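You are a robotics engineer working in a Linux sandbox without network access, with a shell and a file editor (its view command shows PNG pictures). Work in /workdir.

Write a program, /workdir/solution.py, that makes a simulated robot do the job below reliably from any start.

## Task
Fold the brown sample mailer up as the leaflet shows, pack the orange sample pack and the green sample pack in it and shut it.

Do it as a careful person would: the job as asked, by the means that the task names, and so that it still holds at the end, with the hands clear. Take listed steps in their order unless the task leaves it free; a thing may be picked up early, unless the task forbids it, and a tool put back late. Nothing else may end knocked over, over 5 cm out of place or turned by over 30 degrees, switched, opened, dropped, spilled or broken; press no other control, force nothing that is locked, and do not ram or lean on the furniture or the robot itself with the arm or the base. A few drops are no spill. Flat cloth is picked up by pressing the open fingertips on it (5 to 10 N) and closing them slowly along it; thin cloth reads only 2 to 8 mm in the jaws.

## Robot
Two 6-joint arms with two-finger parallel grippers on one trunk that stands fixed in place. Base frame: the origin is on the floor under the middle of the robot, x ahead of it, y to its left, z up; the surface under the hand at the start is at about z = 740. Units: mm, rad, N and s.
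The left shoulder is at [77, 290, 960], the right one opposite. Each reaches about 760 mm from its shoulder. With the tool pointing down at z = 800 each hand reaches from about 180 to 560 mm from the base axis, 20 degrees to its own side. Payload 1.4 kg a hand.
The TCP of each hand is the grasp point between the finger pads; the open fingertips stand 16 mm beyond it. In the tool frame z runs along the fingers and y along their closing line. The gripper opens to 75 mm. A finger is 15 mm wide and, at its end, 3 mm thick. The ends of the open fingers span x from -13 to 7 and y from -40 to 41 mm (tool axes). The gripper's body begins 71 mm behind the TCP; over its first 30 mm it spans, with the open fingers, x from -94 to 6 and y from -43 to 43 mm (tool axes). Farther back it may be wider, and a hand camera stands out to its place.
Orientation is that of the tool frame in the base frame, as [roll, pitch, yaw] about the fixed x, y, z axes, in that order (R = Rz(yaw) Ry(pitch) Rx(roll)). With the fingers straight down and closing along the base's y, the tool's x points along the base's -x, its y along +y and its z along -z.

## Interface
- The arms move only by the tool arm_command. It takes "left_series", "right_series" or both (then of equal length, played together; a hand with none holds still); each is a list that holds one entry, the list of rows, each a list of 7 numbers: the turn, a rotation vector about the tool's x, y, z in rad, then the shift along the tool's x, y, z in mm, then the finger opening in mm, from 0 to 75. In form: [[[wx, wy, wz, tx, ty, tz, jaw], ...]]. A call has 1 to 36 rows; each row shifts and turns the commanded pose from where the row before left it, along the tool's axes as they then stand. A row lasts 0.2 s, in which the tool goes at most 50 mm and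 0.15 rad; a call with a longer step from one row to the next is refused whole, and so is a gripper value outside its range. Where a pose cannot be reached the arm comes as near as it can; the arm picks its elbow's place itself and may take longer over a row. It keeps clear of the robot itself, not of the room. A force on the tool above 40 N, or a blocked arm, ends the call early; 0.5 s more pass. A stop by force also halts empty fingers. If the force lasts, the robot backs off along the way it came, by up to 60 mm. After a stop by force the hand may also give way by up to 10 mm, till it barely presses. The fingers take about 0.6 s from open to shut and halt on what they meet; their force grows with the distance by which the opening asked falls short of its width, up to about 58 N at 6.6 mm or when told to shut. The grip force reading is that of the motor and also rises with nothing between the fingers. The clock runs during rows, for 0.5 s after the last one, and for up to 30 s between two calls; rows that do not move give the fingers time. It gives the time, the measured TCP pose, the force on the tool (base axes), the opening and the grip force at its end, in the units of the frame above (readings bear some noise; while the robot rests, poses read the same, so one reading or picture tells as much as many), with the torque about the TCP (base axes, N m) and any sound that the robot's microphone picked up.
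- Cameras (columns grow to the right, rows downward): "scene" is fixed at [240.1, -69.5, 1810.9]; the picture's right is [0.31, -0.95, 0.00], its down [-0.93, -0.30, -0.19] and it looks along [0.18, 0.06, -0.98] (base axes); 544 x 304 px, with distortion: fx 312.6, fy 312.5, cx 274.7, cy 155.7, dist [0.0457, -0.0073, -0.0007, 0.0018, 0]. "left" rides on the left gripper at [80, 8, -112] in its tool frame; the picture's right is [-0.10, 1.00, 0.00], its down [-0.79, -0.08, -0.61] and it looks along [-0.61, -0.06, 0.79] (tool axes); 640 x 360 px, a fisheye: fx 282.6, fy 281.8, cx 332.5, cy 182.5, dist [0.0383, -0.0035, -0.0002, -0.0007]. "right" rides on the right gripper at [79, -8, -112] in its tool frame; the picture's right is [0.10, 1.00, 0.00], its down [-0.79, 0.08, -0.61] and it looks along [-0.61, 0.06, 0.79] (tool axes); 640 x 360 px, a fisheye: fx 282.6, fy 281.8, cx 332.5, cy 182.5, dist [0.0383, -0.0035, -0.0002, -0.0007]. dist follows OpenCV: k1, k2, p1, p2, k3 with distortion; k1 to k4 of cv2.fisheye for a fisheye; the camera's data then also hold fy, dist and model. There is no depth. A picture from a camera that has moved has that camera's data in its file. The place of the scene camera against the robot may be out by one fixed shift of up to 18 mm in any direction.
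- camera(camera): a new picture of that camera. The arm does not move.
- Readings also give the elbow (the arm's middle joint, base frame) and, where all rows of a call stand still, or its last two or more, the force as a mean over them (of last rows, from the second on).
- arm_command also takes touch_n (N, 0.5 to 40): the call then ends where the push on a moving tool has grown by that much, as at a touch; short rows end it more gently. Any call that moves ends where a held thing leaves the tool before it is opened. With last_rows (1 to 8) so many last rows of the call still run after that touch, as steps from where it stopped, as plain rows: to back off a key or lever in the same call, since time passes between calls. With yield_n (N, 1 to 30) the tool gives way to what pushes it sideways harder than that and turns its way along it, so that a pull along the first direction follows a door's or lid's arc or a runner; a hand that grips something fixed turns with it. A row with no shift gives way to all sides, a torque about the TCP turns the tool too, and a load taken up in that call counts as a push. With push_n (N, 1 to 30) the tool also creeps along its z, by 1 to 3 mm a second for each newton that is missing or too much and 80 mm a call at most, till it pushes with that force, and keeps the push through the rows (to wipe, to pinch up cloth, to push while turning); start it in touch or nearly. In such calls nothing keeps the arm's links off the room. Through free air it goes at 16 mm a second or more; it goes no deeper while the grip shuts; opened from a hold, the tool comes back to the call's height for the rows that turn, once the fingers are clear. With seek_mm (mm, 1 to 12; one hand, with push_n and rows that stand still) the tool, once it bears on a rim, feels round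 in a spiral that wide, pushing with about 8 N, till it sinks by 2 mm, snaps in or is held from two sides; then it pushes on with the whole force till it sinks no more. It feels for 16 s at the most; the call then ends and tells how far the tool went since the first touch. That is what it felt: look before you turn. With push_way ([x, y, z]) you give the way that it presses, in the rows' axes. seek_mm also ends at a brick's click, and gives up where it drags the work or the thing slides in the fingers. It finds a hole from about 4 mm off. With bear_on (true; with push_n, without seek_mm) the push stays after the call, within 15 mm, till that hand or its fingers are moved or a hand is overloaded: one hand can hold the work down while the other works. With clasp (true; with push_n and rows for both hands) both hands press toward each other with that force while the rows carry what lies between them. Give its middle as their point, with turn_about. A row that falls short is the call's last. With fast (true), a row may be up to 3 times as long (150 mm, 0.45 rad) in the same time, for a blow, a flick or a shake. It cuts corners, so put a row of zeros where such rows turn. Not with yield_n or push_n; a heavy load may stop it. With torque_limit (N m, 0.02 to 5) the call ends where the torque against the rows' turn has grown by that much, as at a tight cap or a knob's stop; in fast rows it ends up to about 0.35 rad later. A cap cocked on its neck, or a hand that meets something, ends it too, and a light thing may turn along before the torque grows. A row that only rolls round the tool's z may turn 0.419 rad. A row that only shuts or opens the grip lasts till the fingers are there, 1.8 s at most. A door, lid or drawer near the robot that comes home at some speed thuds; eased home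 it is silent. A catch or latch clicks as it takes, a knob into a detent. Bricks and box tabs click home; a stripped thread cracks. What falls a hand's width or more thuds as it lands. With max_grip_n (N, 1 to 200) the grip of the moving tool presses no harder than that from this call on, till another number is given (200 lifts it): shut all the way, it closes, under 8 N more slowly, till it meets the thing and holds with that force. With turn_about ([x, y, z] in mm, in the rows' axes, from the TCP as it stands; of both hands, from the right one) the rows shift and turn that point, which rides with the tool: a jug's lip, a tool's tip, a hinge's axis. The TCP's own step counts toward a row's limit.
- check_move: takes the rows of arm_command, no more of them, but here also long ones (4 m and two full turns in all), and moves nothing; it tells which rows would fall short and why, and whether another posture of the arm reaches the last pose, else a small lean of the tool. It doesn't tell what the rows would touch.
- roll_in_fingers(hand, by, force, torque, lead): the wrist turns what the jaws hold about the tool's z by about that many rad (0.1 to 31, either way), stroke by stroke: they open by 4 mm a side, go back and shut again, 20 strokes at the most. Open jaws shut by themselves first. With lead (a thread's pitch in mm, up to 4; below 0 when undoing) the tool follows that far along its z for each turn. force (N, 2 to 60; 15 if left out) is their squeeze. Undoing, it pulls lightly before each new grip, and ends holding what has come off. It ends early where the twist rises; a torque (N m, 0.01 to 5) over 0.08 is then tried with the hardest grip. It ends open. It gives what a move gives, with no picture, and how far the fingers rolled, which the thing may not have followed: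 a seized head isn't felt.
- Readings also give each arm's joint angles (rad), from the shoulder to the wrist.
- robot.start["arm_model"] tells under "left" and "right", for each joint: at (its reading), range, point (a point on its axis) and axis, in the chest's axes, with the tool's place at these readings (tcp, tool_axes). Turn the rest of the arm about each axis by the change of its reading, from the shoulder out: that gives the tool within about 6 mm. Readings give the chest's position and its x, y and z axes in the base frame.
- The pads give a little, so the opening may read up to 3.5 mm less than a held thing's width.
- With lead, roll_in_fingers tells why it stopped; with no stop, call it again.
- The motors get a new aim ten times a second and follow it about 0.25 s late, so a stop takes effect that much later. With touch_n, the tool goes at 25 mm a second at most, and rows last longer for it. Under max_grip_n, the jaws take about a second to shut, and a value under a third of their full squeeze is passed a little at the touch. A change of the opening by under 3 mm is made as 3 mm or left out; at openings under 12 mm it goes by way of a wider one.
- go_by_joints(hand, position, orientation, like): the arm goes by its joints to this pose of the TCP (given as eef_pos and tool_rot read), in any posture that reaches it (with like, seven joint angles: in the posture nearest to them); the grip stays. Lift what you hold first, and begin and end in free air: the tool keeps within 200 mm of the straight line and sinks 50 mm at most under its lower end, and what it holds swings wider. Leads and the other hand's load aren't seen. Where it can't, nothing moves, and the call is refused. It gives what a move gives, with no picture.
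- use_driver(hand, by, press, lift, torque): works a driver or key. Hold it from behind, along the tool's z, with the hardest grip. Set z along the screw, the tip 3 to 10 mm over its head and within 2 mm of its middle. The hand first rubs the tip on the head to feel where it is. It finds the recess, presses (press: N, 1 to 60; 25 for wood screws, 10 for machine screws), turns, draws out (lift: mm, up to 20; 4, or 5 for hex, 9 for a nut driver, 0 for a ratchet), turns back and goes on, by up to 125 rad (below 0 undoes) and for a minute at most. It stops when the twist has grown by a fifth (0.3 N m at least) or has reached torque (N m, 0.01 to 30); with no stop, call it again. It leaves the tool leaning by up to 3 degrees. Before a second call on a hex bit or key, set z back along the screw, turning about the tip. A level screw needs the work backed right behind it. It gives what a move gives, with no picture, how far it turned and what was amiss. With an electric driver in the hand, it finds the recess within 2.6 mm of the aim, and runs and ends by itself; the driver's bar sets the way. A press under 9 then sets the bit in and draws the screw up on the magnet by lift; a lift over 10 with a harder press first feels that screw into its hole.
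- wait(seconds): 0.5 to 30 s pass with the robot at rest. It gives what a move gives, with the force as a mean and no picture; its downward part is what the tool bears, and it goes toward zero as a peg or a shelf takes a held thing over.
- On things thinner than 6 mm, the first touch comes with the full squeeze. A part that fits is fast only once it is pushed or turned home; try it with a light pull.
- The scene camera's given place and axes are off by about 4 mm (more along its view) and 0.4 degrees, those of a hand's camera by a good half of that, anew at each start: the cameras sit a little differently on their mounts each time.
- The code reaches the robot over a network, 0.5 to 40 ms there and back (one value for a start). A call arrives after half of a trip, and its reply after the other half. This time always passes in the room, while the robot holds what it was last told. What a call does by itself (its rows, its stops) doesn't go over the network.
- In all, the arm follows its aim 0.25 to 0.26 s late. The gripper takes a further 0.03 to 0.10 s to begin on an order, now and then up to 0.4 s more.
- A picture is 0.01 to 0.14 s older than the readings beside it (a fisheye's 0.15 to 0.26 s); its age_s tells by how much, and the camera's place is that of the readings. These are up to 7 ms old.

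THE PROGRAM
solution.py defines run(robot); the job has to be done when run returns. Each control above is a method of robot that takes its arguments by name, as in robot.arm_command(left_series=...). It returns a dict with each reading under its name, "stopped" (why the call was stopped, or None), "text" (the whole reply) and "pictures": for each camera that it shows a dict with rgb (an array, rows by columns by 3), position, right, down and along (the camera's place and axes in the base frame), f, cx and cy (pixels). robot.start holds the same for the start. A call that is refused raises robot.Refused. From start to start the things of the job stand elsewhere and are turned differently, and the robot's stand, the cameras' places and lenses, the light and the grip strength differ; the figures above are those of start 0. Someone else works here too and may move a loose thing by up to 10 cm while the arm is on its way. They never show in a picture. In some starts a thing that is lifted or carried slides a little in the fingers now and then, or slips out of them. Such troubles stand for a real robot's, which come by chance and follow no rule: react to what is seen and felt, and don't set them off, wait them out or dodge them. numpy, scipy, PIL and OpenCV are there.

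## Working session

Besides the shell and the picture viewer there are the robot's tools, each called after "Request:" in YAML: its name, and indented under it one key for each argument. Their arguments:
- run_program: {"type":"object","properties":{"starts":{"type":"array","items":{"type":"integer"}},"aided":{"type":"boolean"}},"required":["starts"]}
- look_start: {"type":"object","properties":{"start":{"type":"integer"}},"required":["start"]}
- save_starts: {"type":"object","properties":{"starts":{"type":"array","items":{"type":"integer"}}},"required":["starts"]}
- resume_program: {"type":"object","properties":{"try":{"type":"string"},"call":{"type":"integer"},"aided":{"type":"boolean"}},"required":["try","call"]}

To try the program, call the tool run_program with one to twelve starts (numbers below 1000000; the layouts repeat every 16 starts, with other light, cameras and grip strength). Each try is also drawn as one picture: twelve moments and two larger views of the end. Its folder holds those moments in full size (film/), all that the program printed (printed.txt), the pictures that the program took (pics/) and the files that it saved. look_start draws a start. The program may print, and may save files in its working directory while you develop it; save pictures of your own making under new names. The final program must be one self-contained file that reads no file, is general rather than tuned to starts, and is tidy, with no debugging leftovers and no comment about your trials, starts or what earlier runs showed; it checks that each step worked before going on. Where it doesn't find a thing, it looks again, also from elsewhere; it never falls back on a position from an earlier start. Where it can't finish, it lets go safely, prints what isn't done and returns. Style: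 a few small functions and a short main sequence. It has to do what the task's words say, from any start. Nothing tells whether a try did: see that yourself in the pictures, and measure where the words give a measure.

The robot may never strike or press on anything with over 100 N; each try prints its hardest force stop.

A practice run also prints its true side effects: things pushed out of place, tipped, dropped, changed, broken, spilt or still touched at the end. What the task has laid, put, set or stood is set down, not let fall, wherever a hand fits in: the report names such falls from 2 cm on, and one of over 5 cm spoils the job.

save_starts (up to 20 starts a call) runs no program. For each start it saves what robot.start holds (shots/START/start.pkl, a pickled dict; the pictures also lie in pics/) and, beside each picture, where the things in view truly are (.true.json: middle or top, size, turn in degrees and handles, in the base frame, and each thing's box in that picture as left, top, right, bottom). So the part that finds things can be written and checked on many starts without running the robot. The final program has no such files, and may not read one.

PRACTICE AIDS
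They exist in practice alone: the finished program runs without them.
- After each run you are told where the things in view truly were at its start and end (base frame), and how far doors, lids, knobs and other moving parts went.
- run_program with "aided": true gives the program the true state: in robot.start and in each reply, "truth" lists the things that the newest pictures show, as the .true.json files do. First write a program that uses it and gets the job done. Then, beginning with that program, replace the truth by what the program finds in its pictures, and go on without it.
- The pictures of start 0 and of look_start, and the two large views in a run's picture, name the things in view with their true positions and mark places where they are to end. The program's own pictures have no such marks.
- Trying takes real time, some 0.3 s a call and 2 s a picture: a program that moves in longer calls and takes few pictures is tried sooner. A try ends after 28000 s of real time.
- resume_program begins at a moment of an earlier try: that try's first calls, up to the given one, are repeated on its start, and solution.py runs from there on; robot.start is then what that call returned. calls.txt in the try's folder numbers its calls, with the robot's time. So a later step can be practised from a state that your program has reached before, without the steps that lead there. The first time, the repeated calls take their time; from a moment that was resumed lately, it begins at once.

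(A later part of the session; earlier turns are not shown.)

Request:
run_program:
  starts: [9,10,11,12,13,14,15]
  aided: true

```text
start 9: the program ran to its end; ended at 976 s after 567 calls; force stops 0; side effects: none; picture: runs/120_start9/film.png
truly, at the start (base frame, mm): brown sample mailer middle [432.0, -1.0, 741.0], turned -107.0 degrees; orange sample pack middle [491.0, 312.0, 749.0], turned 59.0 degrees; brown sample mailer inside top [436.0, -2.0, 743.0], turned -107.0 degrees; green sample pack middle [498.0, -291.0, 749.0], turned 67.0 degrees; brown sample mailer right inner wall middle [375.0, -191.0, 741.0], turned to 0.0 degrees (shut 90.0, open 0.0); brown sample mailer right wall top middle [385.0, -159.0, 741.0], turned to 0.0 degrees (shut 90.0, open 0.0); brown sample mailer left front ear middle [380.0, 143.0, 741.0], turned to -0.0 degrees (shut 90.0, open 0.0)
truly, at the end (base frame, mm): brown sample mailer middle [391.0, -14.0, 741.0], turned -85.0 degrees; orange sample pack middle [364.0, 444.0, 749.0], turned 1.0 degrees; brown sample mailer inside top [395.0, -14.0, 743.0], turned -85.0 degrees; green sample pack middle [410.0, -380.0, 749.0], turned 1.0 degrees; brown sample mailer right wall top middle [403.0, -152.0, 794.0], turned to 43.4 degrees (shut 90.0, open 0.0); brown sample mailer right inner wall middle [400.0, -121.0, 805.0], turned to 70.9 degrees (shut 90.0, open 0.0); brown sample mailer left lid wing middle [489.0, 105.0, 847.0], turned to 6.9 degrees (shut 90.0, open 0.0); brown sample mailer right lid wing middle [510.0, -115.0, 845.0], turned to -0.0 degrees (shut 90.0, open 0.0); brown sample mailer right outer wall middle [401.0, -132.0, 766.0], turned to 50.9 degrees (shut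 90.0, open 0.0); brown sample mailer left wall top middle [383.0, 81.0, 805.0], turned to 86.3 degrees (shut 90.0, open 0.0); brown sample mailer right front ear middle [364.0, -111.0, 772.0], turned to 91.5 degrees (shut 90.0, open 0.0); brown sample mailer right back ear middle [434.0, -105.0, 773.0], turned to 91.0 degrees (shut 90.0, open 0.0); brown sample mailer left outer wall middle [382.0, 84.0, 773.0], turned to 89.6 degrees (shut 90.0, open 0.0); brown sample mailer left back ear middle [418.0, 84.0, 773.0], turned to 89.5 degrees (shut 90.0, open 0.0); brown sample mailer left inner wall middle [383.0, 77.0, 774.0], turned to 93.0 degrees (shut 90.0, open 0.0); brown sample mailer left front ear middle [348.0, 77.0, 772.0], turned to 89.5 degrees (shut 90.0, open 0.0)
truly, parts that move: brown sample mailer right inner wall turns from 90 (shut) to 0 (open) degrees: 0 at the start, -0.1 to 124.1 on the way, 70.9 at the end; brown sample mailer right wall top turns from 90 (shut) to 0 (open) degrees: 0 at the start, -0.9 to 77 on the way, 43.4 at the end; brown sample mailer left front ear turns from 90 (shut) to 0 (open) degrees: -0 at the start, -58.2 to 156.6 on the way, 89.5 at the end; brown sample mailer right outer wall turns from 90 (shut) to 0 (open) degrees: 0 at the start, -0.1 to 90.5 on the way, 50.9 at the end; brown sample mailer left inner wall turns from 90 (shut) to 0 (open) degrees: 0 at the start, 0 to 127.9 on the way, 93 at the end; brown sample mailer left wall top turns from 90 (shut) to 0 (open) degrees: 0 at the start, -0.2 to 90.8 on the way, 86.3 at the end; brown sample mailer right back ear turns from 90 (shut) to 0 (open) degrees: 0 at the start, -78.6 to 155.1 on the way, 91 at the end; brown sample mailer left outer wall turns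 from 90 (shut) to 0 (open) degrees: 0 at the start, -0.1 to 90.5 on the way, 89.6 at the end
Trouble: the tabs do not click
Trouble: the side wall is not in the jaws
Trouble: the side wall is not in the jaws
Trouble: the side wall is not in the jaws
Not done close_sideR
END close_sideR 976.1

start 10: the program ran to its end; ended at 1001 s after 587 calls; force stops 0; side effects: none; picture: runs/120_start10/film.png
truly, at the start (base frame, mm): brown sample mailer middle [390.0, 101.0, 741.0], turned -78.0 degrees; orange sample pack middle [412.0, 478.0, 749.0], turned 130.0 degrees; brown sample mailer inside top [394.0, 102.0, 743.0], turned -78.0 degrees; green sample pack middle [466.0, -183.0, 749.0], turned 16.0 degrees; brown sample mailer right front ear middle [327.0, -39.0, 741.0], turned to -0.0 degrees (shut 90.0, open 0.0); brown sample mailer left outer wall middle [362.0, 228.0, 741.0], turned to 0.0 degrees (shut 90.0, open 0.0); brown sample mailer left wall top middle [355.0, 262.0, 741.0], turned to 0.0 degrees (shut 90.0, open 0.0); brown sample mailer left front ear middle [275.0, 200.0, 741.0], turned to -0.0 degrees (shut 90.0, open 0.0); brown sample mailer left inner wall middle [347.0, 295.0, 741.0], turned to 0.0 degrees (shut 90.0, open 0.0); brown sample mailer front wall middle [300.0, 81.0, 741.0], turned to 0.0 degrees (shut 90.0, open 0.0); brown sample mailer right outer wall middle [419.0, -26.0, 741.0], turned to 0.0 degrees (shut 90.0, open 0.0); brown sample mailer right wall top middle [426.0, -60.0, 741.0], turned to 0.0 degrees (shut 90.0, open 0.0); brown sample mailer left back ear middle [454.0, 240.0, 741.0], turned to 0.0 degrees (shut 90.0, open 0.0); brown sample mailer right inner wall middle [433.0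, -94.0, 741.0], turned to 0.0 degrees (shut 90.0, open 0.0); brown sample mailer back wall middle [481.0, 121.0, 741.0], turned to -0.0 degrees (shut 90.0, open 0.0); brown sample mailer right back ear middle [506.0, 1.0, 741.0], turned to 0.0 degrees (shut 90.0, open 0.0)
truly, at the end (base frame, mm): brown sample mailer left wall top middle [387.0, 109.0, 805.0], turned to 87.9 degrees (shut 90.0, open 0.0); brown sample mailer right wall top middle [389.0, -82.0, 805.0], turned to 88.8 degrees (shut 90.0, open 0.0); brown sample mailer left outer wall middle [387.0, 112.0, 773.0], turned to 89.6 degrees (shut 90.0, open 0.0); brown sample mailer left lid wing middle [388.0, 98.0, 779.0], turned to 95.2 degrees (shut 90.0, open 0.0); brown sample mailer left inner wall middle [387.0, 105.0, 774.0], turned to 91.4 degrees (shut 90.0, open 0.0); brown sample mailer right outer wall middle [389.0, -85.0, 773.0], turned to 89.6 degrees (shut 90.0, open 0.0); brown sample mailer right lid wing middle [390.0, -74.0, 779.0], turned to 89.2 degrees (shut 90.0, open 0.0); brown sample mailer right inner wall middle [389.0, -78.0, 774.0], turned to 90.6 degrees (shut 90.0, open 0.0); brown sample mailer lid middle [389.0, 14.0, 802.0], turned to 91.2 degrees (shut 90.0, open 0.0); brown sample mailer back wall middle [449.0, 14.0, 773.0], turned to 91.0 degrees (shut 90.0, open 0.0); brown sample mailer tuck flap middle [329.0, 13.0, 772.0], turned to 88.4 degrees (shut 90.0, open 0.0); brown sample mailer front wall middle [326.0, 13.0, 773.0], turned to 89.3 degrees (shut 90.0, open 0.0)
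truly, parts that move: brown sample mailer right front ear turns from 90 (shut) to 0 (open) degrees: -0 at the start, -40.7 to 155.6 on the way, 89.5 at the end; brown sample mailer left outer wall turns from 90 (shut) to 0 (open) degrees: 0 at the start, -0.1 to 90.5 on the way, 89.6 at the end; brown sample mailer left wall top turns from 90 (shut) to 0 (open) degrees: 0 at the start, -0.6 to 90.9 on the way, 87.9 at the end; brown sample mailer left front ear turns from 90 (shut) to 0 (open) degrees: -0 at the start, -40.7 to 151.5 on the way, 89.5 at the end; brown sample mailer left inner wall turns from 90 (shut) to 0 (open) degrees: 0 at the start, -0.1 to 127.6 on the way, 91.4 at the end; brown sample mailer front wall turns from 90 (shut) to 0 (open) degrees: 0 at the start, 0 to 150.1 on the way, 89.3 at the end; brown sample mailer right outer wall turns from 90 (shut) to 0 (open) degrees: 0 at the start, -0.1 to 90.5 on the way, 89.6 at the end; brown sample mailer right wall top turns from 90 (shut) to 0 (open) degrees: 0 at the start, -1.3 to 91 on the way, 88.8 at the end
END shut_lid 1001.3

start 11: the program ran to its end; ended at 859 s after 510 calls; force stops 1, the hardest at 40 N; side effects: none; picture: runs/120_start11/film.png
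truly, at the start (base frame, mm): brown sample mailer middle [399.0, 15.0, 741.0], turned -73.0 degrees; orange sample pack middle [562.0, 434.0, 749.0], turned 109.0 degrees; brown sample mailer inside top [403.0, 16.0, 743.0], turned -73.0 degrees; green sample pack middle [445.0, -364.0, 749.0], turned -105.0 degrees; brown sample mailer left inner wall middle [342.0, 205.0, 741.0], turned to 0.0 degrees (shut 90.0, open 0.0); brown sample mailer left wall top middle [352.0, 173.0, 741.0], turned to 0.0 degrees (shut 90.0, open 0.0); brown sample mailer left outer wall middle [362.0, 139.0, 741.0], turned to 0.0 degrees (shut 90.0, open 0.0); brown sample mailer left back ear middle [452.0, 158.0, 741.0], turned to 0.0 degrees (shut 90.0, open 0.0); brown sample mailer left front ear middle [277.0, 106.0, 741.0], turned to -0.0 degrees (shut 90.0, open 0.0); brown sample mailer right front ear middle [347.0, -129.0, 741.0], turned to -0.0 degrees (shut 90.0, open 0.0); brown sample mailer front wall middle [311.0, -12.0, 741.0], turned to 0.0 degrees (shut 90.0, open 0.0); brown sample mailer left lid wing middle [546.0, 174.0, 741.0], turned to 0.0 degrees (shut 90.0, open 0.0); brown sample mailer back wall middle [489.0, 41.0, 741.0], turned to -0.0 degrees (shut 90.0, open 0.0); brown sample mailer right outer wall middle [437.0, -110.0, 741.0], turned to 0.0 degrees (shut 90.0, open 0.0); brown sample mailer right wall top middle [447.0, -143.0, 741.0], turned to 0.0 degrees (shut 90.0, open 0.0); brown sample mailer lid middle [576.0, 67.0, 741.0], turned to 0.0 degrees (shut 90.0, open 0.0)
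truly, at the end (base frame, mm): brown sample mailer middle [407.0, 1.0, 741.0], turned -94.0 degrees; orange sample pack middle [383.0, 437.0, 749.0], turned 179.0 degrees; brown sample mailer inside top [411.0, 1.0, 743.0], turned -94.0 degrees; green sample pack middle [418.0, -388.0, 749.0], turned -180.0 degrees; brown sample mailer left inner wall middle [417.0, 144.0, 813.0], turned to 0.3 degrees (shut 90.0, open 0.0); brown sample mailer left wall top middle [418.0, 151.0, 780.0], turned to 67.9 degrees (shut 90.0, open 0.0); brown sample mailer right lid wing middle [531.0, -118.0, 831.0], turned to 0.0 degrees (shut 90.0, open 0.0); brown sample mailer left lid wing middle [546.0, 102.0, 833.0], turned to 4.7 degrees (shut 90.0, open 0.0); brown sample mailer right inner wall middle [393.0, -196.0, 750.0], turned to 15.1 degrees (shut 90.0, open 0.0); brown sample mailer left back ear middle [459.0, 101.0, 778.0], turned to 72.5 degrees (shut 90.0, open 0.0); brown sample mailer left outer wall middle [416.0, 126.0, 759.0], turned to 33.5 degrees (shut 90.0, open 0.0); brown sample mailer left front ear middle [338.0, 123.0, 772.0], turned to 37.6 degrees (shut 90.0, open 0.0); brown sample mailer right back ear middle [443.0, -95.0, 778.0], turned to 92.2 degrees (shut 90.0, open 0.0); brown sample mailer right wall top middle [395.0, -163.0, 742.0], turned to -0.0 degrees (shut 90.0, open 0.0); brown sample mailer right front ear middle [319.0, -112.0, 769.0], turned to 27.7 degrees (shut 90.0, open 0.0); brown sample mailer right outer wall middle [398.0, -128.0, 742.0], turned to 0.0 degrees (shut 90.0, open 0.0)
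truly, parts that move: brown sample mailer left inner wall turns from 90 (shut) to 0 (open) degrees: 0 at the start, -29.5 to 40.9 on the way, 0.3 at the end; brown sample mailer left wall top turns from 90 (shut) to 0 (open) degrees: 0 at the start, -0.8 to 123.5 on the way, 67.9 at the end; brown sample mailer left outer wall turns from 90 (shut) to 0 (open) degrees: 0 at the start, -0.1 to 64.7 on the way, 33.5 at the end; brown sample mailer left back ear turns from 90 (shut) to 0 (open) degrees: 0 at the start, -78.9 to 154.1 on the way, 72.5 at the end; brown sample mailer left front ear turns from 90 (shut) to 0 (open) degrees: -0 at the start, -0 to 67.2 on the way, 37.6 at the end; brown sample mailer right front ear turns from 90 (shut) to 0 (open) degrees: -0 at the start, -0 to 27.8 on the way, 27.7 at the end; brown sample mailer front wall turns from 90 (shut) to 0 (open) degrees: 0 at the start, -16.8 to 57.9 on the way, 33.2 at the end; brown sample mailer left lid wing turns from 90 (shut) to 0 (open) degrees: 0 at the start, -1.8 to 15.2 on the way, 4.7 at the end
Trouble: the lid is not in the jaws
Trouble: the end walls are not upright
Trouble: a move was stopped: stopped in row 4 (left hand): the force on the tool passed its limit at 40 N (the readings 
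Trouble: the side wall is half rolled and loose
Trouble: the side wall is half rolled and loose
Trouble: the side wall is half rolled and loose
Not done close_sideL
END close_sideL 859.0

start 12: the program ran to its end; ended at 1017 s after 586 calls; force stops 1, the hardest at 41 N; side effects: none; picture: runs/120_start12/film.png
truly, at the start (base frame, mm): brown sample mailer middle [395.0, 174.0, 741.0], turned -104.0 degrees; orange sample pack middle [400.0, 529.0, 749.0], turned -176.0 degrees; brown sample mailer inside top [399.0, 173.0, 743.0], turned -104.0 degrees; green sample pack middle [424.0, -245.0, 749.0], turned 32.0 degrees; brown sample mailer left front ear middle [336.0, 315.0, 741.0], turned to -0.0 degrees (shut 90.0, open 0.0); brown sample mailer left outer wall middle [427.0, 300.0, 741.0], turned to 0.0 degrees (shut 90.0, open 0.0); brown sample mailer left wall top middle [435.0, 334.0, 741.0], turned to 0.0 degrees (shut 90.0, open 0.0); brown sample mailer left inner wall middle [444.0, 367.0, 741.0], turned to 0.0 degrees (shut 90.0, open 0.0); brown sample mailer front wall middle [305.0, 196.0, 741.0], turned to 0.0 degrees (shut 90.0, open 0.0); brown sample mailer left back ear middle [514.0, 270.0, 741.0], turned to 0.0 degrees (shut 90.0, open 0.0); brown sample mailer back wall middle [485.0, 151.0, 741.0], turned to -0.0 degrees (shut 90.0, open 0.0); brown sample mailer right front ear middle [276.0, 78.0, 741.0], turned to -0.0 degrees (shut 90.0, open 0.0); brown sample mailer left lid wing middle [602.0, 236.0, 741.0], turned to 0.0 degrees (shut 90.0, open 0.0); brown sample mailer right outer wall middle [363.0, 48.0, 741.0], turned to 0.0 degrees (shut 90.0, open 0.0); brown sample mailer lid middle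 [574.0, 129.0, 741.0], turned to 0.0 degrees (shut 90.0, open 0.0); brown sample mailer right back ear middle [454.0, 33.0, 741.0], turned to 0.0 degrees (shut 90.0, open 0.0)
truly, at the end (base frame, mm): brown sample mailer left wall top middle [377.0, 94.0, 805.0], turned to 87.4 degrees (shut 90.0, open 0.0); brown sample mailer right wall top middle [376.0, -97.0, 805.0], turned to 89.5 degrees (shut 90.0, open 0.0); brown sample mailer left outer wall middle [377.0, 97.0, 773.0], turned to 89.6 degrees (shut 90.0, open 0.0); brown sample mailer left lid wing middle [377.0, 84.0, 779.0], turned to 94.2 degrees (shut 90.0, open 0.0); brown sample mailer left inner wall middle [377.0, 90.0, 774.0], turned to 92.0 degrees (shut 90.0, open 0.0); brown sample mailer right outer wall middle [376.0, -100.0, 773.0], turned to 89.6 degrees (shut 90.0, open 0.0); brown sample mailer right lid wing middle [376.0, -87.0, 779.0], turned to 92.6 degrees (shut 90.0, open 0.0); brown sample mailer right inner wall middle [376.0, -93.0, 774.0], turned to 89.9 degrees (shut 90.0, open 0.0); brown sample mailer lid middle [377.0, -2.0, 802.0], turned to 91.1 degrees (shut 90.0, open 0.0); brown sample mailer back wall middle [437.0, -2.0, 773.0], turned to 91.1 degrees (shut 90.0, open 0.0); brown sample mailer front wall middle [314.0, -1.0, 773.0], turned to 89.3 degrees (shut 90.0, open 0.0)
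truly, parts that move: brown sample mailer left front ear turns from 90 (shut) to 0 (open) degrees: -0 at the start, -34.7 to 155.4 on the way, 89.5 at the end; brown sample mailer left outer wall turns from 90 (shut) to 0 (open) degrees: 0 at the start, -0.1 to 90.5 on the way, 89.6 at the end; brown sample mailer left wall top turns from 90 (shut) to 0 (open) degrees: 0 at the start, -1.1 to 90.5 on the way, 87.4 at the end; brown sample mailer left inner wall turns from 90 (shut) to 0 (open) degrees: 0 at the start, -0.3 to 130.5 on the way, 92 at the end; brown sample mailer front wall turns from 90 (shut) to 0 (open) degrees: 0 at the start, 0 to 148.5 on the way, 89.3 at the end; brown sample mailer left back ear turns from 90 (shut) to 0 (open) degrees: 0 at the start, -78.4 to 156.8 on the way, 89.5 at the end; brown sample mailer back wall turns from 90 (shut) to 0 (open) degrees: -0 at the start, -0.7 to 161.4 on the way, 91.1 at the end; brown sample mailer right front ear turns from 90 (shut) to 0 (open) degrees: -0 at the start, -34.7 to 156.1 on the way, 89.5 at the end
Trouble: a move was stopped: stopped in row 5 (right hand): the force on the tool passed its limit at 41 N (the readings
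END shut_lid 1017.2

start 13: the program ran to its end; ended at 434 s after 303 calls; force stops 0; side effects: none; picture: runs/120_start13/film.png
truly, at the start (base frame, mm): brown sample mailer middle [425.0, 74.0, 741.0], turned -127.0 degrees; orange sample pack middle [496.0, 451.0, 749.0], turned 141.0 degrees; brown sample mailer inside top [428.0, 72.0, 743.0], turned -127.0 degrees; green sample pack middle [478.0, -289.0, 749.0], turned 107.0 degrees; brown sample mailer left front ear middle [426.0, 227.0, 741.0], turned to -0.0 degrees (shut 90.0, open 0.0); brown sample mailer right lid wing middle [505.0, -126.0, 741.0], turned to 0.0 degrees (shut 90.0, open 0.0); brown sample mailer front wall middle [351.0, 131.0, 741.0], turned to 0.0 degrees (shut 90.0, open 0.0); brown sample mailer right inner wall middle [304.0, -84.0, 741.0], turned to 0.0 degrees (shut 90.0, open 0.0)
truly, at the end (base frame, mm): brown sample mailer middle [395.0, 2.0, 741.0], turned -105.0 degrees; orange sample pack middle [376.0, 441.0, 749.0], turned 180.0 degrees; brown sample mailer inside top [399.0, 1.0, 743.0], turned -105.0 degrees; green sample pack middle [417.0, -380.0, 749.0], turned 180.0 degrees; brown sample mailer left inner wall middle [447.0, 194.0, 742.0], turned to -0.0 degrees (shut 90.0, open 0.0); brown sample mailer right inner wall middle [343.0, -191.0, 742.0], turned to -0.0 degrees (shut 90.0, open 0.0); brown sample mailer left wall top middle [438.0, 161.0, 742.0], turned to 0.0 degrees (shut 90.0, open 0.0); brown sample mailer right wall top middle [352.0, -158.0, 742.0], turned to 0.0 degrees (shut 90.0, open 0.0); brown sample mailer right back ear middle [452.0, -140.0, 742.0], turned to 0.0 degrees (shut 90.0, open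 0.0); brown sample mailer left outer wall middle [429.0, 127.0, 742.0], turned to 0.0 degrees (shut 90.0, open 0.0); brown sample mailer left front ear middle [338.0, 144.0, 742.0], turned to 0.0 degrees (shut 90.0, open 0.0); brown sample mailer right outer wall middle [361.0, -124.0, 741.0], turned to -0.0 degrees (shut 90.0, open 0.0); brown sample mailer right lid wing middle [546.0, -153.0, 742.0], turned to 0.0 degrees (shut 90.0, open 0.0); brown sample mailer left back ear middle [515.0, 96.0, 742.0], turned to 0.0 degrees (shut 90.0, open 0.0); brown sample mailer right front ear middle [275.0, -93.0, 742.0], turned to 0.0 degrees (shut 90.0, open 0.0); brown sample mailer back wall middle [485.0, -23.0, 741.0], turned to -0.0 degrees (shut 90.0, open 0.0)
truly, parts that move: brown sample mailer left front ear turns from 90 (shut) to 0 (open) degrees: -0 at the start, -0 to -0 on the way, 0 at the end; brown sample mailer right lid wing turns from 90 (shut) to 0 (open) degrees: 0 at the start, 0 to 0 on the way, 0 at the end; brown sample mailer front wall turns from 90 (shut) to 0 (open) degrees: 0 at the start, 0 to 0 on the way, 0 at the end; brown sample mailer right inner wall turns from 90 (shut) to 0 (open) degrees: 0 at the start, 0 to 0 on the way, -0 at the end; brown sample mailer left outer wall turns from 90 (shut) to 0 (open) degrees: 0 at the start, 0 to 0 on the way, 0 at the end; brown sample mailer left wall top turns from 90 (shut) to 0 (open) degrees: 0 at the start, 0 to 0 on the way, 0 at the end; brown sample mailer left inner wall turns from 90 (shut) to 0 (open) degrees: 0 at the start, 0 to 0 on the way, -0 at the end; brown sample mailer right back ear turns from 90 (shut) to 0 (open) degrees: 0 at the start, 0 to 0 on the way, 0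 at the end
Trouble: the mailer does not come to its place
Trouble: the mailer does not come to its place
Trouble: the mailer does not come to its place
Trouble: the mailer does not come to its place
Not done lay_blank
END lay_blank 433.6

start 14: the program ran to its end; ended at 1090 s after 635 calls; force stops 1, the hardest at 48 N; side effects: none; picture: runs/120_start14/film.png
truly, at the start (base frame, mm): brown sample mailer middle [376.0, -46.0, 741.0], turned -94.0 degrees; orange sample pack middle [389.0, 332.0, 749.0], turned -132.0 degrees; brown sample mailer inside top [380.0, -47.0, 743.0], turned -94.0 degrees; green sample pack middle [453.0, -280.0, 749.0], turned -113.0 degrees; brown sample mailer left front ear middle [294.0, 83.0, 741.0], turned to -0.0 degrees (shut 90.0, open 0.0); brown sample mailer front wall middle [283.0, -39.0, 741.0], turned to 0.0 degrees (shut 90.0, open 0.0); brown sample mailer left outer wall middle [386.0, 83.0, 741.0], turned to 0.0 degrees (shut 90.0, open 0.0); brown sample mailer left wall top middle [389.0, 118.0, 741.0], turned to 0.0 degrees (shut 90.0, open 0.0); brown sample mailer left inner wall middle [391.0, 152.0, 741.0], turned to 0.0 degrees (shut 90.0, open 0.0); brown sample mailer left back ear middle [477.0, 69.0, 741.0], turned to 0.0 degrees (shut 90.0, open 0.0); brown sample mailer right inner wall middle [361.0, -245.0, 741.0], turned to 0.0 degrees (shut 90.0, open 0.0); brown sample mailer right front ear middle [275.0, -161.0, 741.0], turned to -0.0 degrees (shut 90.0, open 0.0); brown sample mailer back wall middle [469.0, -54.0, 741.0], turned to -0.0 degrees (shut 90.0, open 0.0); brown sample mailer right wall top middle [363.0, -211.0, 741.0], turned to 0.0 degrees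 (shut 90.0, open 0.0); brown sample mailer right outer wall middle [366.0, -176.0, 741.0], turned to 0.0 degrees (shut 90.0, open 0.0); brown sample mailer left lid wing middle [569.0, 50.0, 741.0], turned to 0.0 degrees (shut 90.0, open 0.0)
truly, at the end (base frame, mm): brown sample mailer left wall top middle [371.0, 97.0, 805.0], turned to 85.6 degrees (shut 90.0, open 0.0); brown sample mailer right wall top middle [373.0, -94.0, 805.0], turned to 89.2 degrees (shut 90.0, open 0.0); brown sample mailer left outer wall middle [371.0, 100.0, 773.0], turned to 89.6 degrees (shut 90.0, open 0.0); brown sample mailer right outer wall middle [373.0, -97.0, 773.0], turned to 89.6 degrees (shut 90.0, open 0.0); brown sample mailer left lid wing middle [372.0, 87.0, 779.0], turned to 93.9 degrees (shut 90.0, open 0.0); brown sample mailer left inner wall middle [372.0, 93.0, 774.0], turned to 93.8 degrees (shut 90.0, open 0.0); brown sample mailer right lid wing middle [374.0, -84.0, 779.0], turned to 92.6 degrees (shut 90.0, open 0.0); brown sample mailer right inner wall middle [373.0, -90.0, 774.0], turned to 90.2 degrees (shut 90.0, open 0.0); brown sample mailer lid middle [373.0, 2.0, 802.0], turned to 91.1 degrees (shut 90.0, open 0.0); brown sample mailer back wall middle [433.0, 2.0, 773.0], turned to 91.1 degrees (shut 90.0, open 0.0); brown sample mailer front wall middle [310.0, 1.0, 773.0], turned to 89.3 degrees (shut 90.0, open 0.0)
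truly, parts that move: brown sample mailer left front ear turns from 90 (shut) to 0 (open) degrees: -0 at the start, -32.6 to 157.5 on the way, 89.5 at the end; brown sample mailer front wall turns from 90 (shut) to 0 (open) degrees: 0 at the start, 0 to 148.1 on the way, 89.3 at the end; brown sample mailer left outer wall turns from 90 (shut) to 0 (open) degrees: 0 at the start, -0.1 to 90.4 on the way, 89.6 at the end; brown sample mailer left wall top turns from 90 (shut) to 0 (open) degrees: 0 at the start, -0.4 to 90.9 on the way, 85.6 at the end; brown sample mailer left inner wall turns from 90 (shut) to 0 (open) degrees: 0 at the start, -0.1 to 123.6 on the way, 93.8 at the end; brown sample mailer left back ear turns from 90 (shut) to 0 (open) degrees: 0 at the start, -78.9 to 156.2 on the way, 89.5 at the end; brown sample mailer right inner wall turns from 90 (shut) to 0 (open) degrees: 0 at the start, -0.2 to 123.9 on the way, 90.2 at the end; brown sample mailer right front ear turns from 90 (shut) to 0 (open) degrees: -0 at the start, -32.6 to 157 on the way, 89.5 at the end
Trouble: a move was stopped: stopped in row 4 (right hand): the force on the tool passed its limit at 48 N (the readings
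END shut_lid 1090.3

start 15: the program ran to its end; ended at 1030 s after 600 calls; force stops 0; side effects: none; picture: runs/120_start15/film.png
truly, at the start (base frame, mm): brown sample mailer middle [391.0, 93.0, 741.0], turned -108.0 degrees; orange sample pack middle [458.0, 483.0, 749.0], turned 11.0 degrees; brown sample mailer inside top [394.0, 92.0, 743.0], turned -108.0 degrees; green sample pack middle [363.0, -279.0, 749.0], turned 155.0 degrees; brown sample mailer right inner wall middle [331.0, -96.0, 741.0], turned to 0.0 degrees (shut 90.0, open 0.0); brown sample mailer right wall top middle [341.0, -64.0, 741.0], turned to 0.0 degrees (shut 90.0, open 0.0); brown sample mailer right outer wall middle [352.0, -31.0, 741.0], turned to 0.0 degrees (shut 90.0, open 0.0); brown sample mailer left front ear middle [340.0, 238.0, 741.0], turned to -0.0 degrees (shut 90.0, open 0.0); brown sample mailer right front ear middle [266.0, 4.0, 741.0], turned to -0.0 degrees (shut 90.0, open 0.0); brown sample mailer right back ear middle [441.0, -51.0, 741.0], turned to 0.0 degrees (shut 90.0, open 0.0); brown sample mailer left outer wall middle [430.0, 217.0, 741.0], turned to 0.0 degrees (shut 90.0, open 0.0); brown sample mailer front wall middle [302.0, 121.0, 741.0], turned to 0.0 degrees (shut 90.0, open 0.0); brown sample mailer left wall top middle [440.0, 251.0, 741.0], turned to 0.0 degrees (shut 90.0, open 0.0); brown sample mailer left inner wall middle [451.0, 283.0, 741.0], turned to 0.0 degrees (shut 90.0, open 0.0); brown sample mailer right lid wing middle [534.0, -68.0, 741.0], turned to 0.0 degrees (shut 90.0, open 0.0); brown sample mailer left back ear middle [515.0, 183.0, 741.0], turned to 0.0 degrees (shut 90.0, open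 0.0)
truly, at the end (base frame, mm): brown sample mailer left wall top middle [381.0, 102.0, 805.0], turned to 87.5 degrees (shut 90.0, open 0.0); brown sample mailer right wall top middle [385.0, -89.0, 805.0], turned to 88.9 degrees (shut 90.0, open 0.0); brown sample mailer left outer wall middle [380.0, 105.0, 773.0], turned to 89.6 degrees (shut 90.0, open 0.0); brown sample mailer left lid wing middle [381.0, 92.0, 779.0], turned to 94.4 degrees (shut 90.0, open 0.0); brown sample mailer left inner wall middle [381.0, 98.0, 774.0], turned to 91.8 degrees (shut 90.0, open 0.0); brown sample mailer right outer wall middle [385.0, -92.0, 773.0], turned to 89.6 degrees (shut 90.0, open 0.0); brown sample mailer right lid wing middle [385.0, -80.0, 779.0], turned to 91.4 degrees (shut 90.0, open 0.0); brown sample mailer right inner wall middle [385.0, -85.0, 774.0], turned to 90.4 degrees (shut 90.0, open 0.0); brown sample mailer lid middle [383.0, 6.0, 802.0], turned to 91.2 degrees (shut 90.0, open 0.0); brown sample mailer back wall middle [443.0, 8.0, 773.0], turned to 91.0 degrees (shut 90.0, open 0.0); brown sample mailer front wall middle [321.0, 5.0, 773.0], turned to 89.3 degrees (shut 90.0, open 0.0)
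truly, parts that move: brown sample mailer right inner wall turns from 90 (shut) to 0 (open) degrees: 0 at the start, -0.2 to 128.3 on the way, 90.4 at the end; brown sample mailer right wall top turns from 90 (shut) to 0 (open) degrees: 0 at the start, -0.4 to 90.8 on the way, 88.9 at the end; brown sample mailer right outer wall turns from 90 (shut) to 0 (open) degrees: 0 at the start, -0.1 to 90.5 on the way, 89.6 at the end; brown sample mailer left front ear turns from 90 (shut) to 0 (open) degrees: -0 at the start, -61.4 to 161.2 on the way, 89.5 at the end; brown sample mailer right front ear turns from 90 (shut) to 0 (open) degrees: -0 at the start, -61.4 to 156.8 on the way, 89.5 at the end; brown sample mailer right back ear turns from 90 (shut) to 0 (open) degrees: 0 at the start, -78.9 to 160.9 on the way, 89.5 at the end; brown sample mailer left outer wall turns from 90 (shut) to 0 (open) degrees: 0 at the start, -0.1 to 90.5 on the way, 89.6 at the end; brown sample mailer front wall turns from 90 (shut) to 0 (open) degrees: 0 at the start, 0 to 155.8 on the way, 89.3 at the end
Trouble: the front wall does not stand
END shut_lid 1029.8
```

```bash
cd /workdir; cat dev/p.py; python3 dev/p.py 120_start13 lay_blank | cut -c1-230 | head -70
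```

```text
# p.py run from [to] [regex]: log of these stages (or call numbers); true angles only where changed
import sys,re,glob
a=sys.argv[2]; b=sys.argv[3] if len(sys.argv)>3 else a; pat=sys.argv[4] if len(sys.argv)>4 else ''
for d in sorted(glob.glob(f'/workdir/runs/{sys.argv[1]}*')):
    print('#',d.split('/')[-1]); p=a==''; q=False; last={}; seen={}
    for l in open(d+'/log.txt'):
        l=l.rstrip()
        if l.startswith('=='):
            n=l.split()[1]
            if a.isdigit(): continue
            if n==a: p=True
            elif q: p=False
            if n==b: q=True
            if not (p and pat and re.search(pat,'==')): continue
        m=re.match(r'(?:  \[call )?(\d+) ',l)
        if a.isdigit() and m: p=int(a)<=int(m[1])<=int(b)
        if 'File' in l or not l or ': slid]' in l: continue
        l=re.sub(r'-?\d+\.\d*',lambda m:'%d'%round(float(m[0])),l); l=' '.join(l.split()).replace('[ ','[').replace(' ]',']').replace('|box ','|'); l=re.sub(r' z[01] t0','',l); l=re.sub(r' (\||err)\[-?[01] -?[01] 0\]\|?','',l); l=re.sub(r' moved \[-?[01] -?[01] 0\]| g0/[345]\d| e\[-?[01] -?[01] -?[01]\]','',l)
        show=p and re.search(pat,l)
        def f(m):
            D=seen if 'LOOK' in l else last; k,v=m[1],int(m[2])
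            if abs(D.get(k,0)-v)<(2 if k in 'FB' and v>70 else 3) and not m[3]: return ''
            if show or not p: D[k]=v
            return m[0]
        l=re.sub(r' ([A-Za-z]+)=(-?\d+)(\(-?\d+\))?',f,l)
        if show and not l.endswith(':'): print(l[:190])
# 120_start13
76 slide: L[-32 95 65] e[1 0 3] f[0 1 2] R[31 -96 62] e[-1 -2 0] f[0 0 1]
77 slide: L[-34 95 16] e[-1 0 3] f[0 0 2] R[32 -95 13] f[0 0 2]
78 slide: L[-37 94 2] e[-5 -1 -2] f[0 0 3] R[31 -97 2] e[-1 -2 -3] f[2 1 8]
79 slide: L[-44 95 5] e[-4 5 0] f[3 0 -1] R[32 -95 3] e[-1 8 -1] f[0 2 1] |[43 17 -26]|
80 slide: L[-29 94 65] e[3 0 4] f[0 0 -3] R[35 -91 63] e[3 3 1] f[0 1 -2] |[43 16 -26]|
81 watch: |[43 16 -26]|
84 LOOK [401 16 -26] moved [43 16 -26]
85 slide: L[-27 97 64] e[-4 0 3] f[-2 0 1] R[19 -100 61] e[-4 -2 0] f[0 0 1]
86 slide: L[-26 98 15] e[-3 1 1] f[0 1 2] R[20 -99 13] e[-3 -1 0] f[0 0 2]
87 slide: L[-28 98 2] e[-5 1 -2] f[-1 0 2] R[20 -100 2] e[-2 -3 -2] f[-3 0 6]
88 slide: L[-51 98 4] e[-3 5 0] f[3 -2 -2] R[25 -108 3] e[-1 6 -1] f[2 3 1] |[40 -4 -21]|
89 slide: L[-20 96 64] e[3 -1 2] f[0 -1 -3] R[26 -95 64] e[3 2 2] f[3 2 -2] |[40 -4 -21]|
90 watch: |[40 -4 -21]|
93 LOOK [398 -3 -21] moved [40 -3 -21]
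94 slide: L[-22 98 65] e[-4 0 4] f[0 1 1] R[17 -101 61] e[-2 -3 0] f[0 0 1]
95 slide: L[-21 100 17] e[-2 1 3] f[0 0 1] R[17 -99 14] f[0 -1 1]
96 slide: L[-24 100 3] e[-5 2 -2] f[-4 2 2] R[17 -101 2] e[-1 -3 -2] f[-3 -1 6]
97 slide: L[-47 104 4] e[-4 5 0] f[3 -2 -1] R[13 -95 3] e[4 -6 -2] f[4 -1 3] |[37 2 -22]|
98 slide: L[-16 96 65] e[2 -2 3] f[0 0 -2] R[19 -97 63] f[0 0 -3] |[37 2 -22]|
99 watch: |[37 2 -22]|
102 LOOK [395 3 -22] moved [37 3 -22]
103 slide: L[-22 99 64] e[-3 1 3] f[0 0 2] R[18 -100 60] e[-1 -2 -2] f[0 0 2]
104 slide: L[-21 99 17] e[-2 1 4] f[-1 0 1] R[18 -99 12] f[0 0 2]
105 slide: L[-24 100 5] e[-5 1 0] f[-1 0 2] R[19 -100 2] e[-1 -2 -3] f[-1 0 7]
106 slide: L[-47 102 4] e[-3 5 -1] f[4 -2 -2] R[20 -104 3] e[-4 2 -2] f[-4 0 4] |[35 -3 -20]|
107 slide: L[-16 95 65] e[4 -3 3] f[0 0 -2] R[20 -96 61] e[1 2 -1] f[0 0 -2] |[35 -3 -20]|
108 watch: |[35 -3 -20]|
111 LOOK [393 -2 -20] moved [35 -2 -20]
112 slide: L[-21 97 63] e[-4 -1 2] f[0 0 1] R[14 -101 62] e[-3 -2 0] f[-1 0 1]
113 slide: L[-19 99 17] e[-2 0 3] f[0 1 2] R[16 -99 13] e[-2 -1 0] f[0 0 1]
114 slide: L[-23 100 2] e[-6 2 -2] f[-1 0 3] R[16 -101 2] e[-2 -2 -3] f[0 1 8]
115 slide: L[-46 104 6] e[-4 5 1] f[3 -2 -2] R[14 -100 2] e[-3 -5 -2] f[-3 -3 5] |[33 -3 -20]|
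116 slide: L[-14 96 66] e[4 -2 4] f[-1 0 -3] R[20 -99 63] e[2 0 1] f[1 0 -2] |[33 -3 -20]|
117 watch: |[33 -3 -19]|
120 LOOK [391 -1 -19] moved [33 -1 -19]
121 slide: L[-20 99 66] e[-3 1 4] f[-1 0 2] R[12 -100 63] e[-5 -1 2] f[0 -1 1]
122 slide: L[-19 100 17] e[-2 1 3] f[0 0 1] R[14 -99 14] e[-3 -1 1] f[0 1 2]
123 slide: L[-22 100 3] e[-5 2 -2] f[-1 1 2] R[14 -101 2] e[-3 -2 -3] f[1 2 8]
124 slide: L[-45 104 5] e[-4 4 0] f[3 -1 -2] R[12 -99 2] e[-5 -4 -2] f[-3 -2 5] |[32 -2 -18]|
125 slide: L[-13 96 64] e[4 -2 3] f[0 -1 -2] R[18 -97 63] e[1 2 2] f[0 0 -3] |[32 -2 -18]|
126 watch: |[32 -2 -18]|
129 LOOK [389 -1 -18] moved [31 -1 -18]
Trouble: the mailer does not come to its place
133 LOOK [390 -1 -18]
134 slide: L[-18 98 63] e[-2 -1 2] f[1 1 1] R[13 -99 61] e[-3 0 0] f[-2 -1 1]
135 slide: L[-18 99 16] e[-2 0 3] f[0 0 1] R[14 -100 14] e[-2 -2 0] f[0 0 1]
136 slide: L[-20 101 3] e[-4 2 -2] f[-2 1 2] R[14 -102 2] e[-2 -3 -2] f[-3 -2 5]
137 slide: L[-30 103 4] e[-5 4 0] f[4 -1 -2] R[13 -100 3] e[-3 -4 -2] f[2 -1 3] |[30 -2 -18]|
138 slide: L[-13 99 65] e[3 0 4] f[0 0 -2] R[19 -98 61] e[3 1 -1] f[0 0 -2] |[30 -2 -18]|
139 watch: |[30 -2 -18]|
142 LOOK [388 -1 -18] moved [30 -1 -18]
143 slide: L[-18 98 66] e[-3 -1 4] f[-1 0 2] R[11 -104 62] e[-4 -5 0] f[-1 0 1]
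144 slide: L[-18 99 17] e[-3 0 3] f[0 1 1] R[13 -101 15] e[-2 -2 1] f[0 0 1]
145 slide: L[-20 101 4] e[-5 2 0] f[0 0 2] R[12 -103 2] e[-3 -4 -2] f[2 1 8]
146 slide: L[-44 104 6] e[-4 4 2] f[4 -2 -1] R[11 -101 3] e[-5 -4 -2] f[-3 -2 3] |[30 -1 -18]|
147 slide: L[-13 98 66] e[3 0 4] f[-1 0 -2] R[17 -100 63] e[2 -1 1] f[0 0 -2] |[30 -1 -18]|
148 watch: |[30 -1 -17]|
151 LOOK [388 0 -18] moved [30 0 -18]
152 slide: L[-19 97 66] e[-4 -2 4] f[-1 1 1] R[11 -100 62] e[-4 -1 0] f[0 1 2]
153 slide: L[-18 98 17] e[-2 0 4] f[-1 0 2] R[12 -101 15] e[-3 -2 1] f[0 0 2]
154 slide: L[-20 100 3] e[-5 1 -2] f[-2 2 1] R[12 -102 3] e[-4 -3 -2] f[-1 0 3]
155 slide: L[-44 105 4] e[-4 6 0] f[4 -2 -1] R[11 -101 3] e[-4 -3 -2] f[-4 -2 4] |[30 -1 -17]|
156 slide: L[-11 97 66] e[4 -1 5] f[0 0 -3] R[15 -99 64] e[0 0 2] f[0 0 -2] |[30 -1 -17]|
157 watch: |[30 -1 -18]|
160 LOOK [388 0 -17] moved [30 0 -17]
161 slide: L[-21 100 65] e[-6 1 3] f[0 1 1] R[10 -102 62] e[-5 -3 0] f[0 0 2]
162 slide: L[-17 100 17] e[-2 1 3] f[1 0 3] R[12 -100 14] e[-3 -2 0] f[0 0 2]
163 slide: L[-21 101 3] e[-6 2 -2] f[-3 2 2] R[12 -102 2] e[-3 -4 -2] f[-1 1 7]
164 slide: L[-45 106 6] e[-5 7 1] f[3 -2 -1] R[12 -100 3] e[-3 -2 -2] f[-3 -2 1] |[30 -1 -17]|
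```

View /workdir/runs/120_start13/film.png

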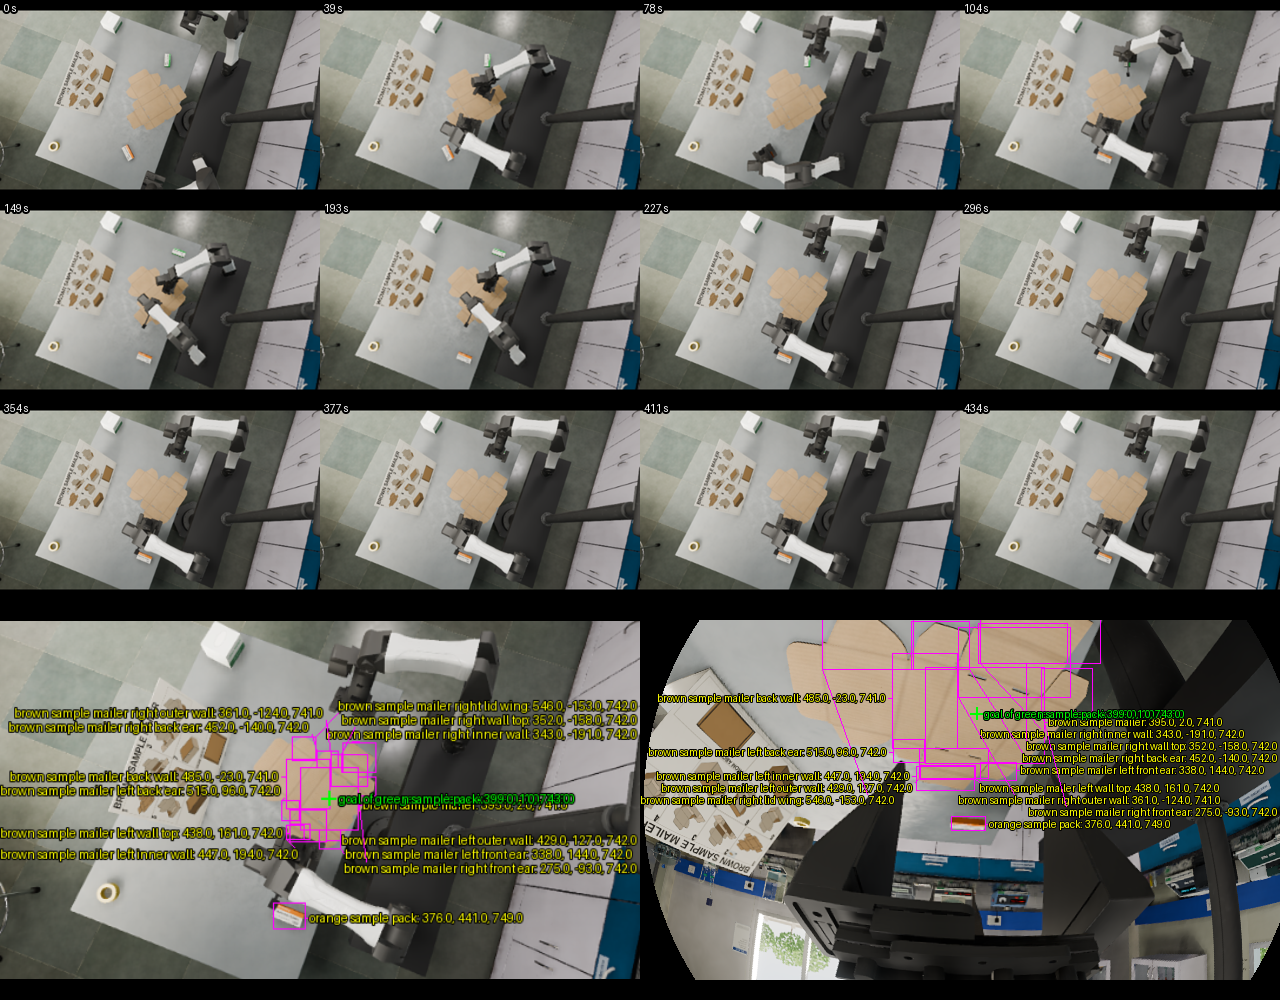

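```bash
cd /workdir; sed -n 80,140p dev/harness.py; ls runs/120_start13; cat > dev/sl.py <<'EOF'
import sys,glob,pickle,re,numpy as np
for r in sys.argv[1:]:
  for d in sorted(glob.glob(f'runs/{r}*')):
    L=[l for l in open(d+'/log.txt') if ' slide:' in l or 'LOOK' in l or l.startswith('==')]
    out=[]; grp=[]
    for l in L:
        if ' slide:' in l: grp.append(l)
        elif 'LOOK' in l and len(grp)>=5:
            f=lambda l:[x.split()[-1] for x in re.findall(r' f\[([^\]]*)\]',l)]
            e=lambda l:[round(float(x.split()[-1])) for x in re.findall(r' e\[([^\]]*)\]',l)]
            mv=re.search(r'moved \[([^\]]*)\]',l)[1].split()
            out.append('ez%s F%s>%s miss%s'%(e(grp[1]),','.join(f(grp[2])),','.join(f(grp[-2])),[round(float(x)) for x in mv])); grp=[]
        elif l.startswith('==') and out and out[-1]!='|': out.append('|')
    print(d[5:],' '.join(out[:9]).replace(', ',','))
EOF
python3 dev/sl.py 120 117 115
```

```text
def run_stages(robot, stages, saved=None):
    with open('log.txt','w') as f, contextlib.redirect_stdout(f): run_stages_(robot,stages,saved)
    L=open('log.txt').read().split('\n'); print('\n'.join(l[:120] for l in L if l.startswith(('Trouble','While','Not done','END','Traceback')))[-600:])
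def run_stages_(robot, stages, saved=None):
    instrument(); spy=Spy(robot); ck={}
    if saved:
        spy.n,blob=pickle.loads(base64.b64decode(saved)); c=undump(blob); c.robot=spy
    else: c=Cell(spy)
    spy.cell=c
    try:
        for name in stages:
            print('==',name,'call',spy.n,'t',c.state['time'])
            if name not in NAMES: eval(name if '(' in name else name+'(c)')
            elif not persist(c,*STEPS[NAMES.index(name)][1:]): print('Not done',name); break
            ck[name]=(spy.n,dump(c))
    except Exception:
        print('\n'.join(l[:160] for l in traceback.format_exc().split('\n') if not l.startswith('    '))[-500:]); print('Traceback')
    print('END',name,c.state['time'])
    for P in spy.pics: P['pic'].pop('warmth',None)
    pickle.dump(ck,open('ck.pkl','wb')); pickle.dump(spy.pics,open('pics.pkl','wb')); pickle.dump(spy.log,open('log.pkl','wb'))
calls.txt
ck.pkl
film
film.png
log.pkl
log.txt
pics
pics.pkl
printed.txt
solution.py
120_start10 ez[1,-1] F8,8>3,1 miss[2,24,7] ez[1,-1] F9,7>5,0 miss[1,-10,-1] ez[0,1] F7,7>0,4 miss[0,7,0] | ez[0,-1] F8,7>7,2 miss[0,3,-1] ez[0,-1] F12,9>3,3 miss[1,0,-1] | ez[-1,0] F9,7>6,4 miss[-7,-1,0] |
120_start11 ez[0,0] F4,6>5,2 miss[9,0,7] ez[1,1] F5,6>5,0 miss[3,-1,2] | ez[0,-2] F9,10>1,3 miss[1,0,1] ez[0,-4] F6,15>1,6 miss[7,1,2] ez[0,-4] F9,15>4,5 miss[2,0,1] | ez[-2,-1] F10,8>7,6 miss[-7,-3,-2] ez[-1,0] F11,5>4,4 miss[4,3,0]
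120_start12 ez[1,0] F7,11>6,0 miss[9,52,-4] ez[0,-1] F4,8>9,0 miss[3,2,0] | ez[0,-2] F10,14>0,4 miss[7,1,1] ez[-1,-2] F11,16>3,2 miss[1,0,1] | ez[-3,-5] F11,16>10,11 miss[-16,-1,0] ez[-1,-3] F10,13>7,12 miss[-2,0,-1] |
120_start13 ez[3,0] F3,8>-1,1 miss[43,16,-26] ez[1,0] F2,6>-2,1 miss[40,-3,-21] ez[3,0] F2,6>-1,3 miss[37,3,-22] ez[4,-1] F2,7>-2,4 miss[35,-2,-20] ez[3,0] F3,8>-2,5 miss[33,-1,-19] ez[3,1] F2,8>-2,5 miss[31,-1,-18] ez[3,0] F2,5>-2,3 miss[30,-1,-18] ez[3,1] F2,8>-1,3 miss[30,0,-18] ez[4,1] F1,3>-1,4 miss[30,0,-17]
120_start14 ez[0,0] F6,8>1,6 miss[3,-13,-3] ez[-1,2] F13,4>2,6 miss[0,7,0] | ez[-1,0] F9,12>2,5 miss[7,2,2] ez[-1,-4] F6,12>0,5 miss[-1,0,1] | ez[-1,-2] F10,12>7,9 miss[-12,0,1] ez[-1,-2] F9,15>4,12 miss[1,-1,-1] |
120_start15 ez[0,-1] F6,9>3,0 miss[8,21,-5] ez[0,0] F7,10>2,4 miss[0,-8,1] | ez[-1,-1] F9,9>3,2 miss[5,1,0] | ez[0,-1] F9,7>8,8 miss[-9,1,-1] ez[3,-1] F10,11>7,8 miss[-1,1,-1] |
120_start9 ez[-3,0] F9,11>0,3 miss[20,2,-9] ez[-1,0] F13,7>2,1 miss[2,0,-4] ez[-2,0] F9,10>2,8 miss[-1,-1,-1] | ez[1,0] F6,10>0,1 miss[3,0,0] | ez[-1,0] F6,7>4,5 miss[-5,-1,0] |
117_start10 ez[0,0] F5,9>3,2 miss[-6,25,10] ez[2,0] F4,7>4,1 miss[-14,-2,8] ez[2,0] F5,10>2,3 miss[-13,4,7] ez[1,0] F3,10>2,1 miss[0,-8,2] ez[1,0] F8,8>3,4 miss[2,8,-1] ez[2,-2] F2,8>1,1 miss[1,-2,0] | ez[-1,0] F9,9>3,1 miss[1,-1,-1] |
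117_start11 ez[0,0] F6,7>5,2 miss[10,0,7] ez[0,0] F9,5>4,0 miss[4,0,3] ez[0,1] F7,8>6,-1 miss[-1,-1,0] | ez[0,-2] F7,11>0,5 miss[2,0,2] | ez[0,-2] F6,13>2,11 miss[-11,-1,-1] ez[0,-3] F5,12>3,11 miss[-2,-1,-2] ez[-8,0] F21,9>14,2 miss[13,0,3]
117_start5 ez[0,1] F8,2>4,1 miss[-53,-11,-26] ez[-2,-1] F11,3>6,1 miss[-44,6,-29] ez[-2,0] F10,4>3,1 miss[-39,-6,-22] ez[0,-1] F10,5>1,5 miss[-28,0,-19] ez[-1,1] F8,3>2,4 miss[-21,-2,-13] ez[-1,0] F7,6>0,3 miss[-4,-1,-4] | ez[0,0] F10,7>1,6 miss[0,0,-1] ez[0,0] F6,8>3,1 miss[4,-1,-1]
117_start8 ez[-1,0] F10,8>9,2 miss[1,30,-12] ez[-1,-1] F14,7>3,5 miss[0,-5,0] | ez[-1,-1] F9,13>1,2 miss[3,0,1] | ez[0,-1] F10,12>8,9 miss[-10,0,-1] ez[0,-1] F8,12>9,8 miss[-1,-1,-1] |
117_start9 ez[-1,0] F8,8>0,4 miss[21,1,-9] ez[0,0] F10,12>0,3 miss[2,1,-3] ez[-2,-1] F9,11>3,6 miss[-2,-1,0] | ez[0,0] F5,13>0,3 miss[6,1,0] | ez[0,-2] F6,13>2,9 miss[-9,0,-1] ez[0,-2] F4,13>4,9 miss[-1,-1,-1] |
115_start2 ez[0,-1] F10,10>8,8 miss[-17,-2,2] ez[-1,0] F9,12>8,9 miss[1,0,0] | ez[0,0] F9,5>5,5 miss[-2,-1,2] |
115_start5 
115_start7 ez[0,0] F1,11>4,6 miss[-25,7,14] ez[0,0] F5,10>6,4 miss[-9,1,7] ez[0,1] F6,8>3,2 miss[1,-1,1] | ez[-1,-1] F11,12>4,8 miss[-6,1,-1] |
```

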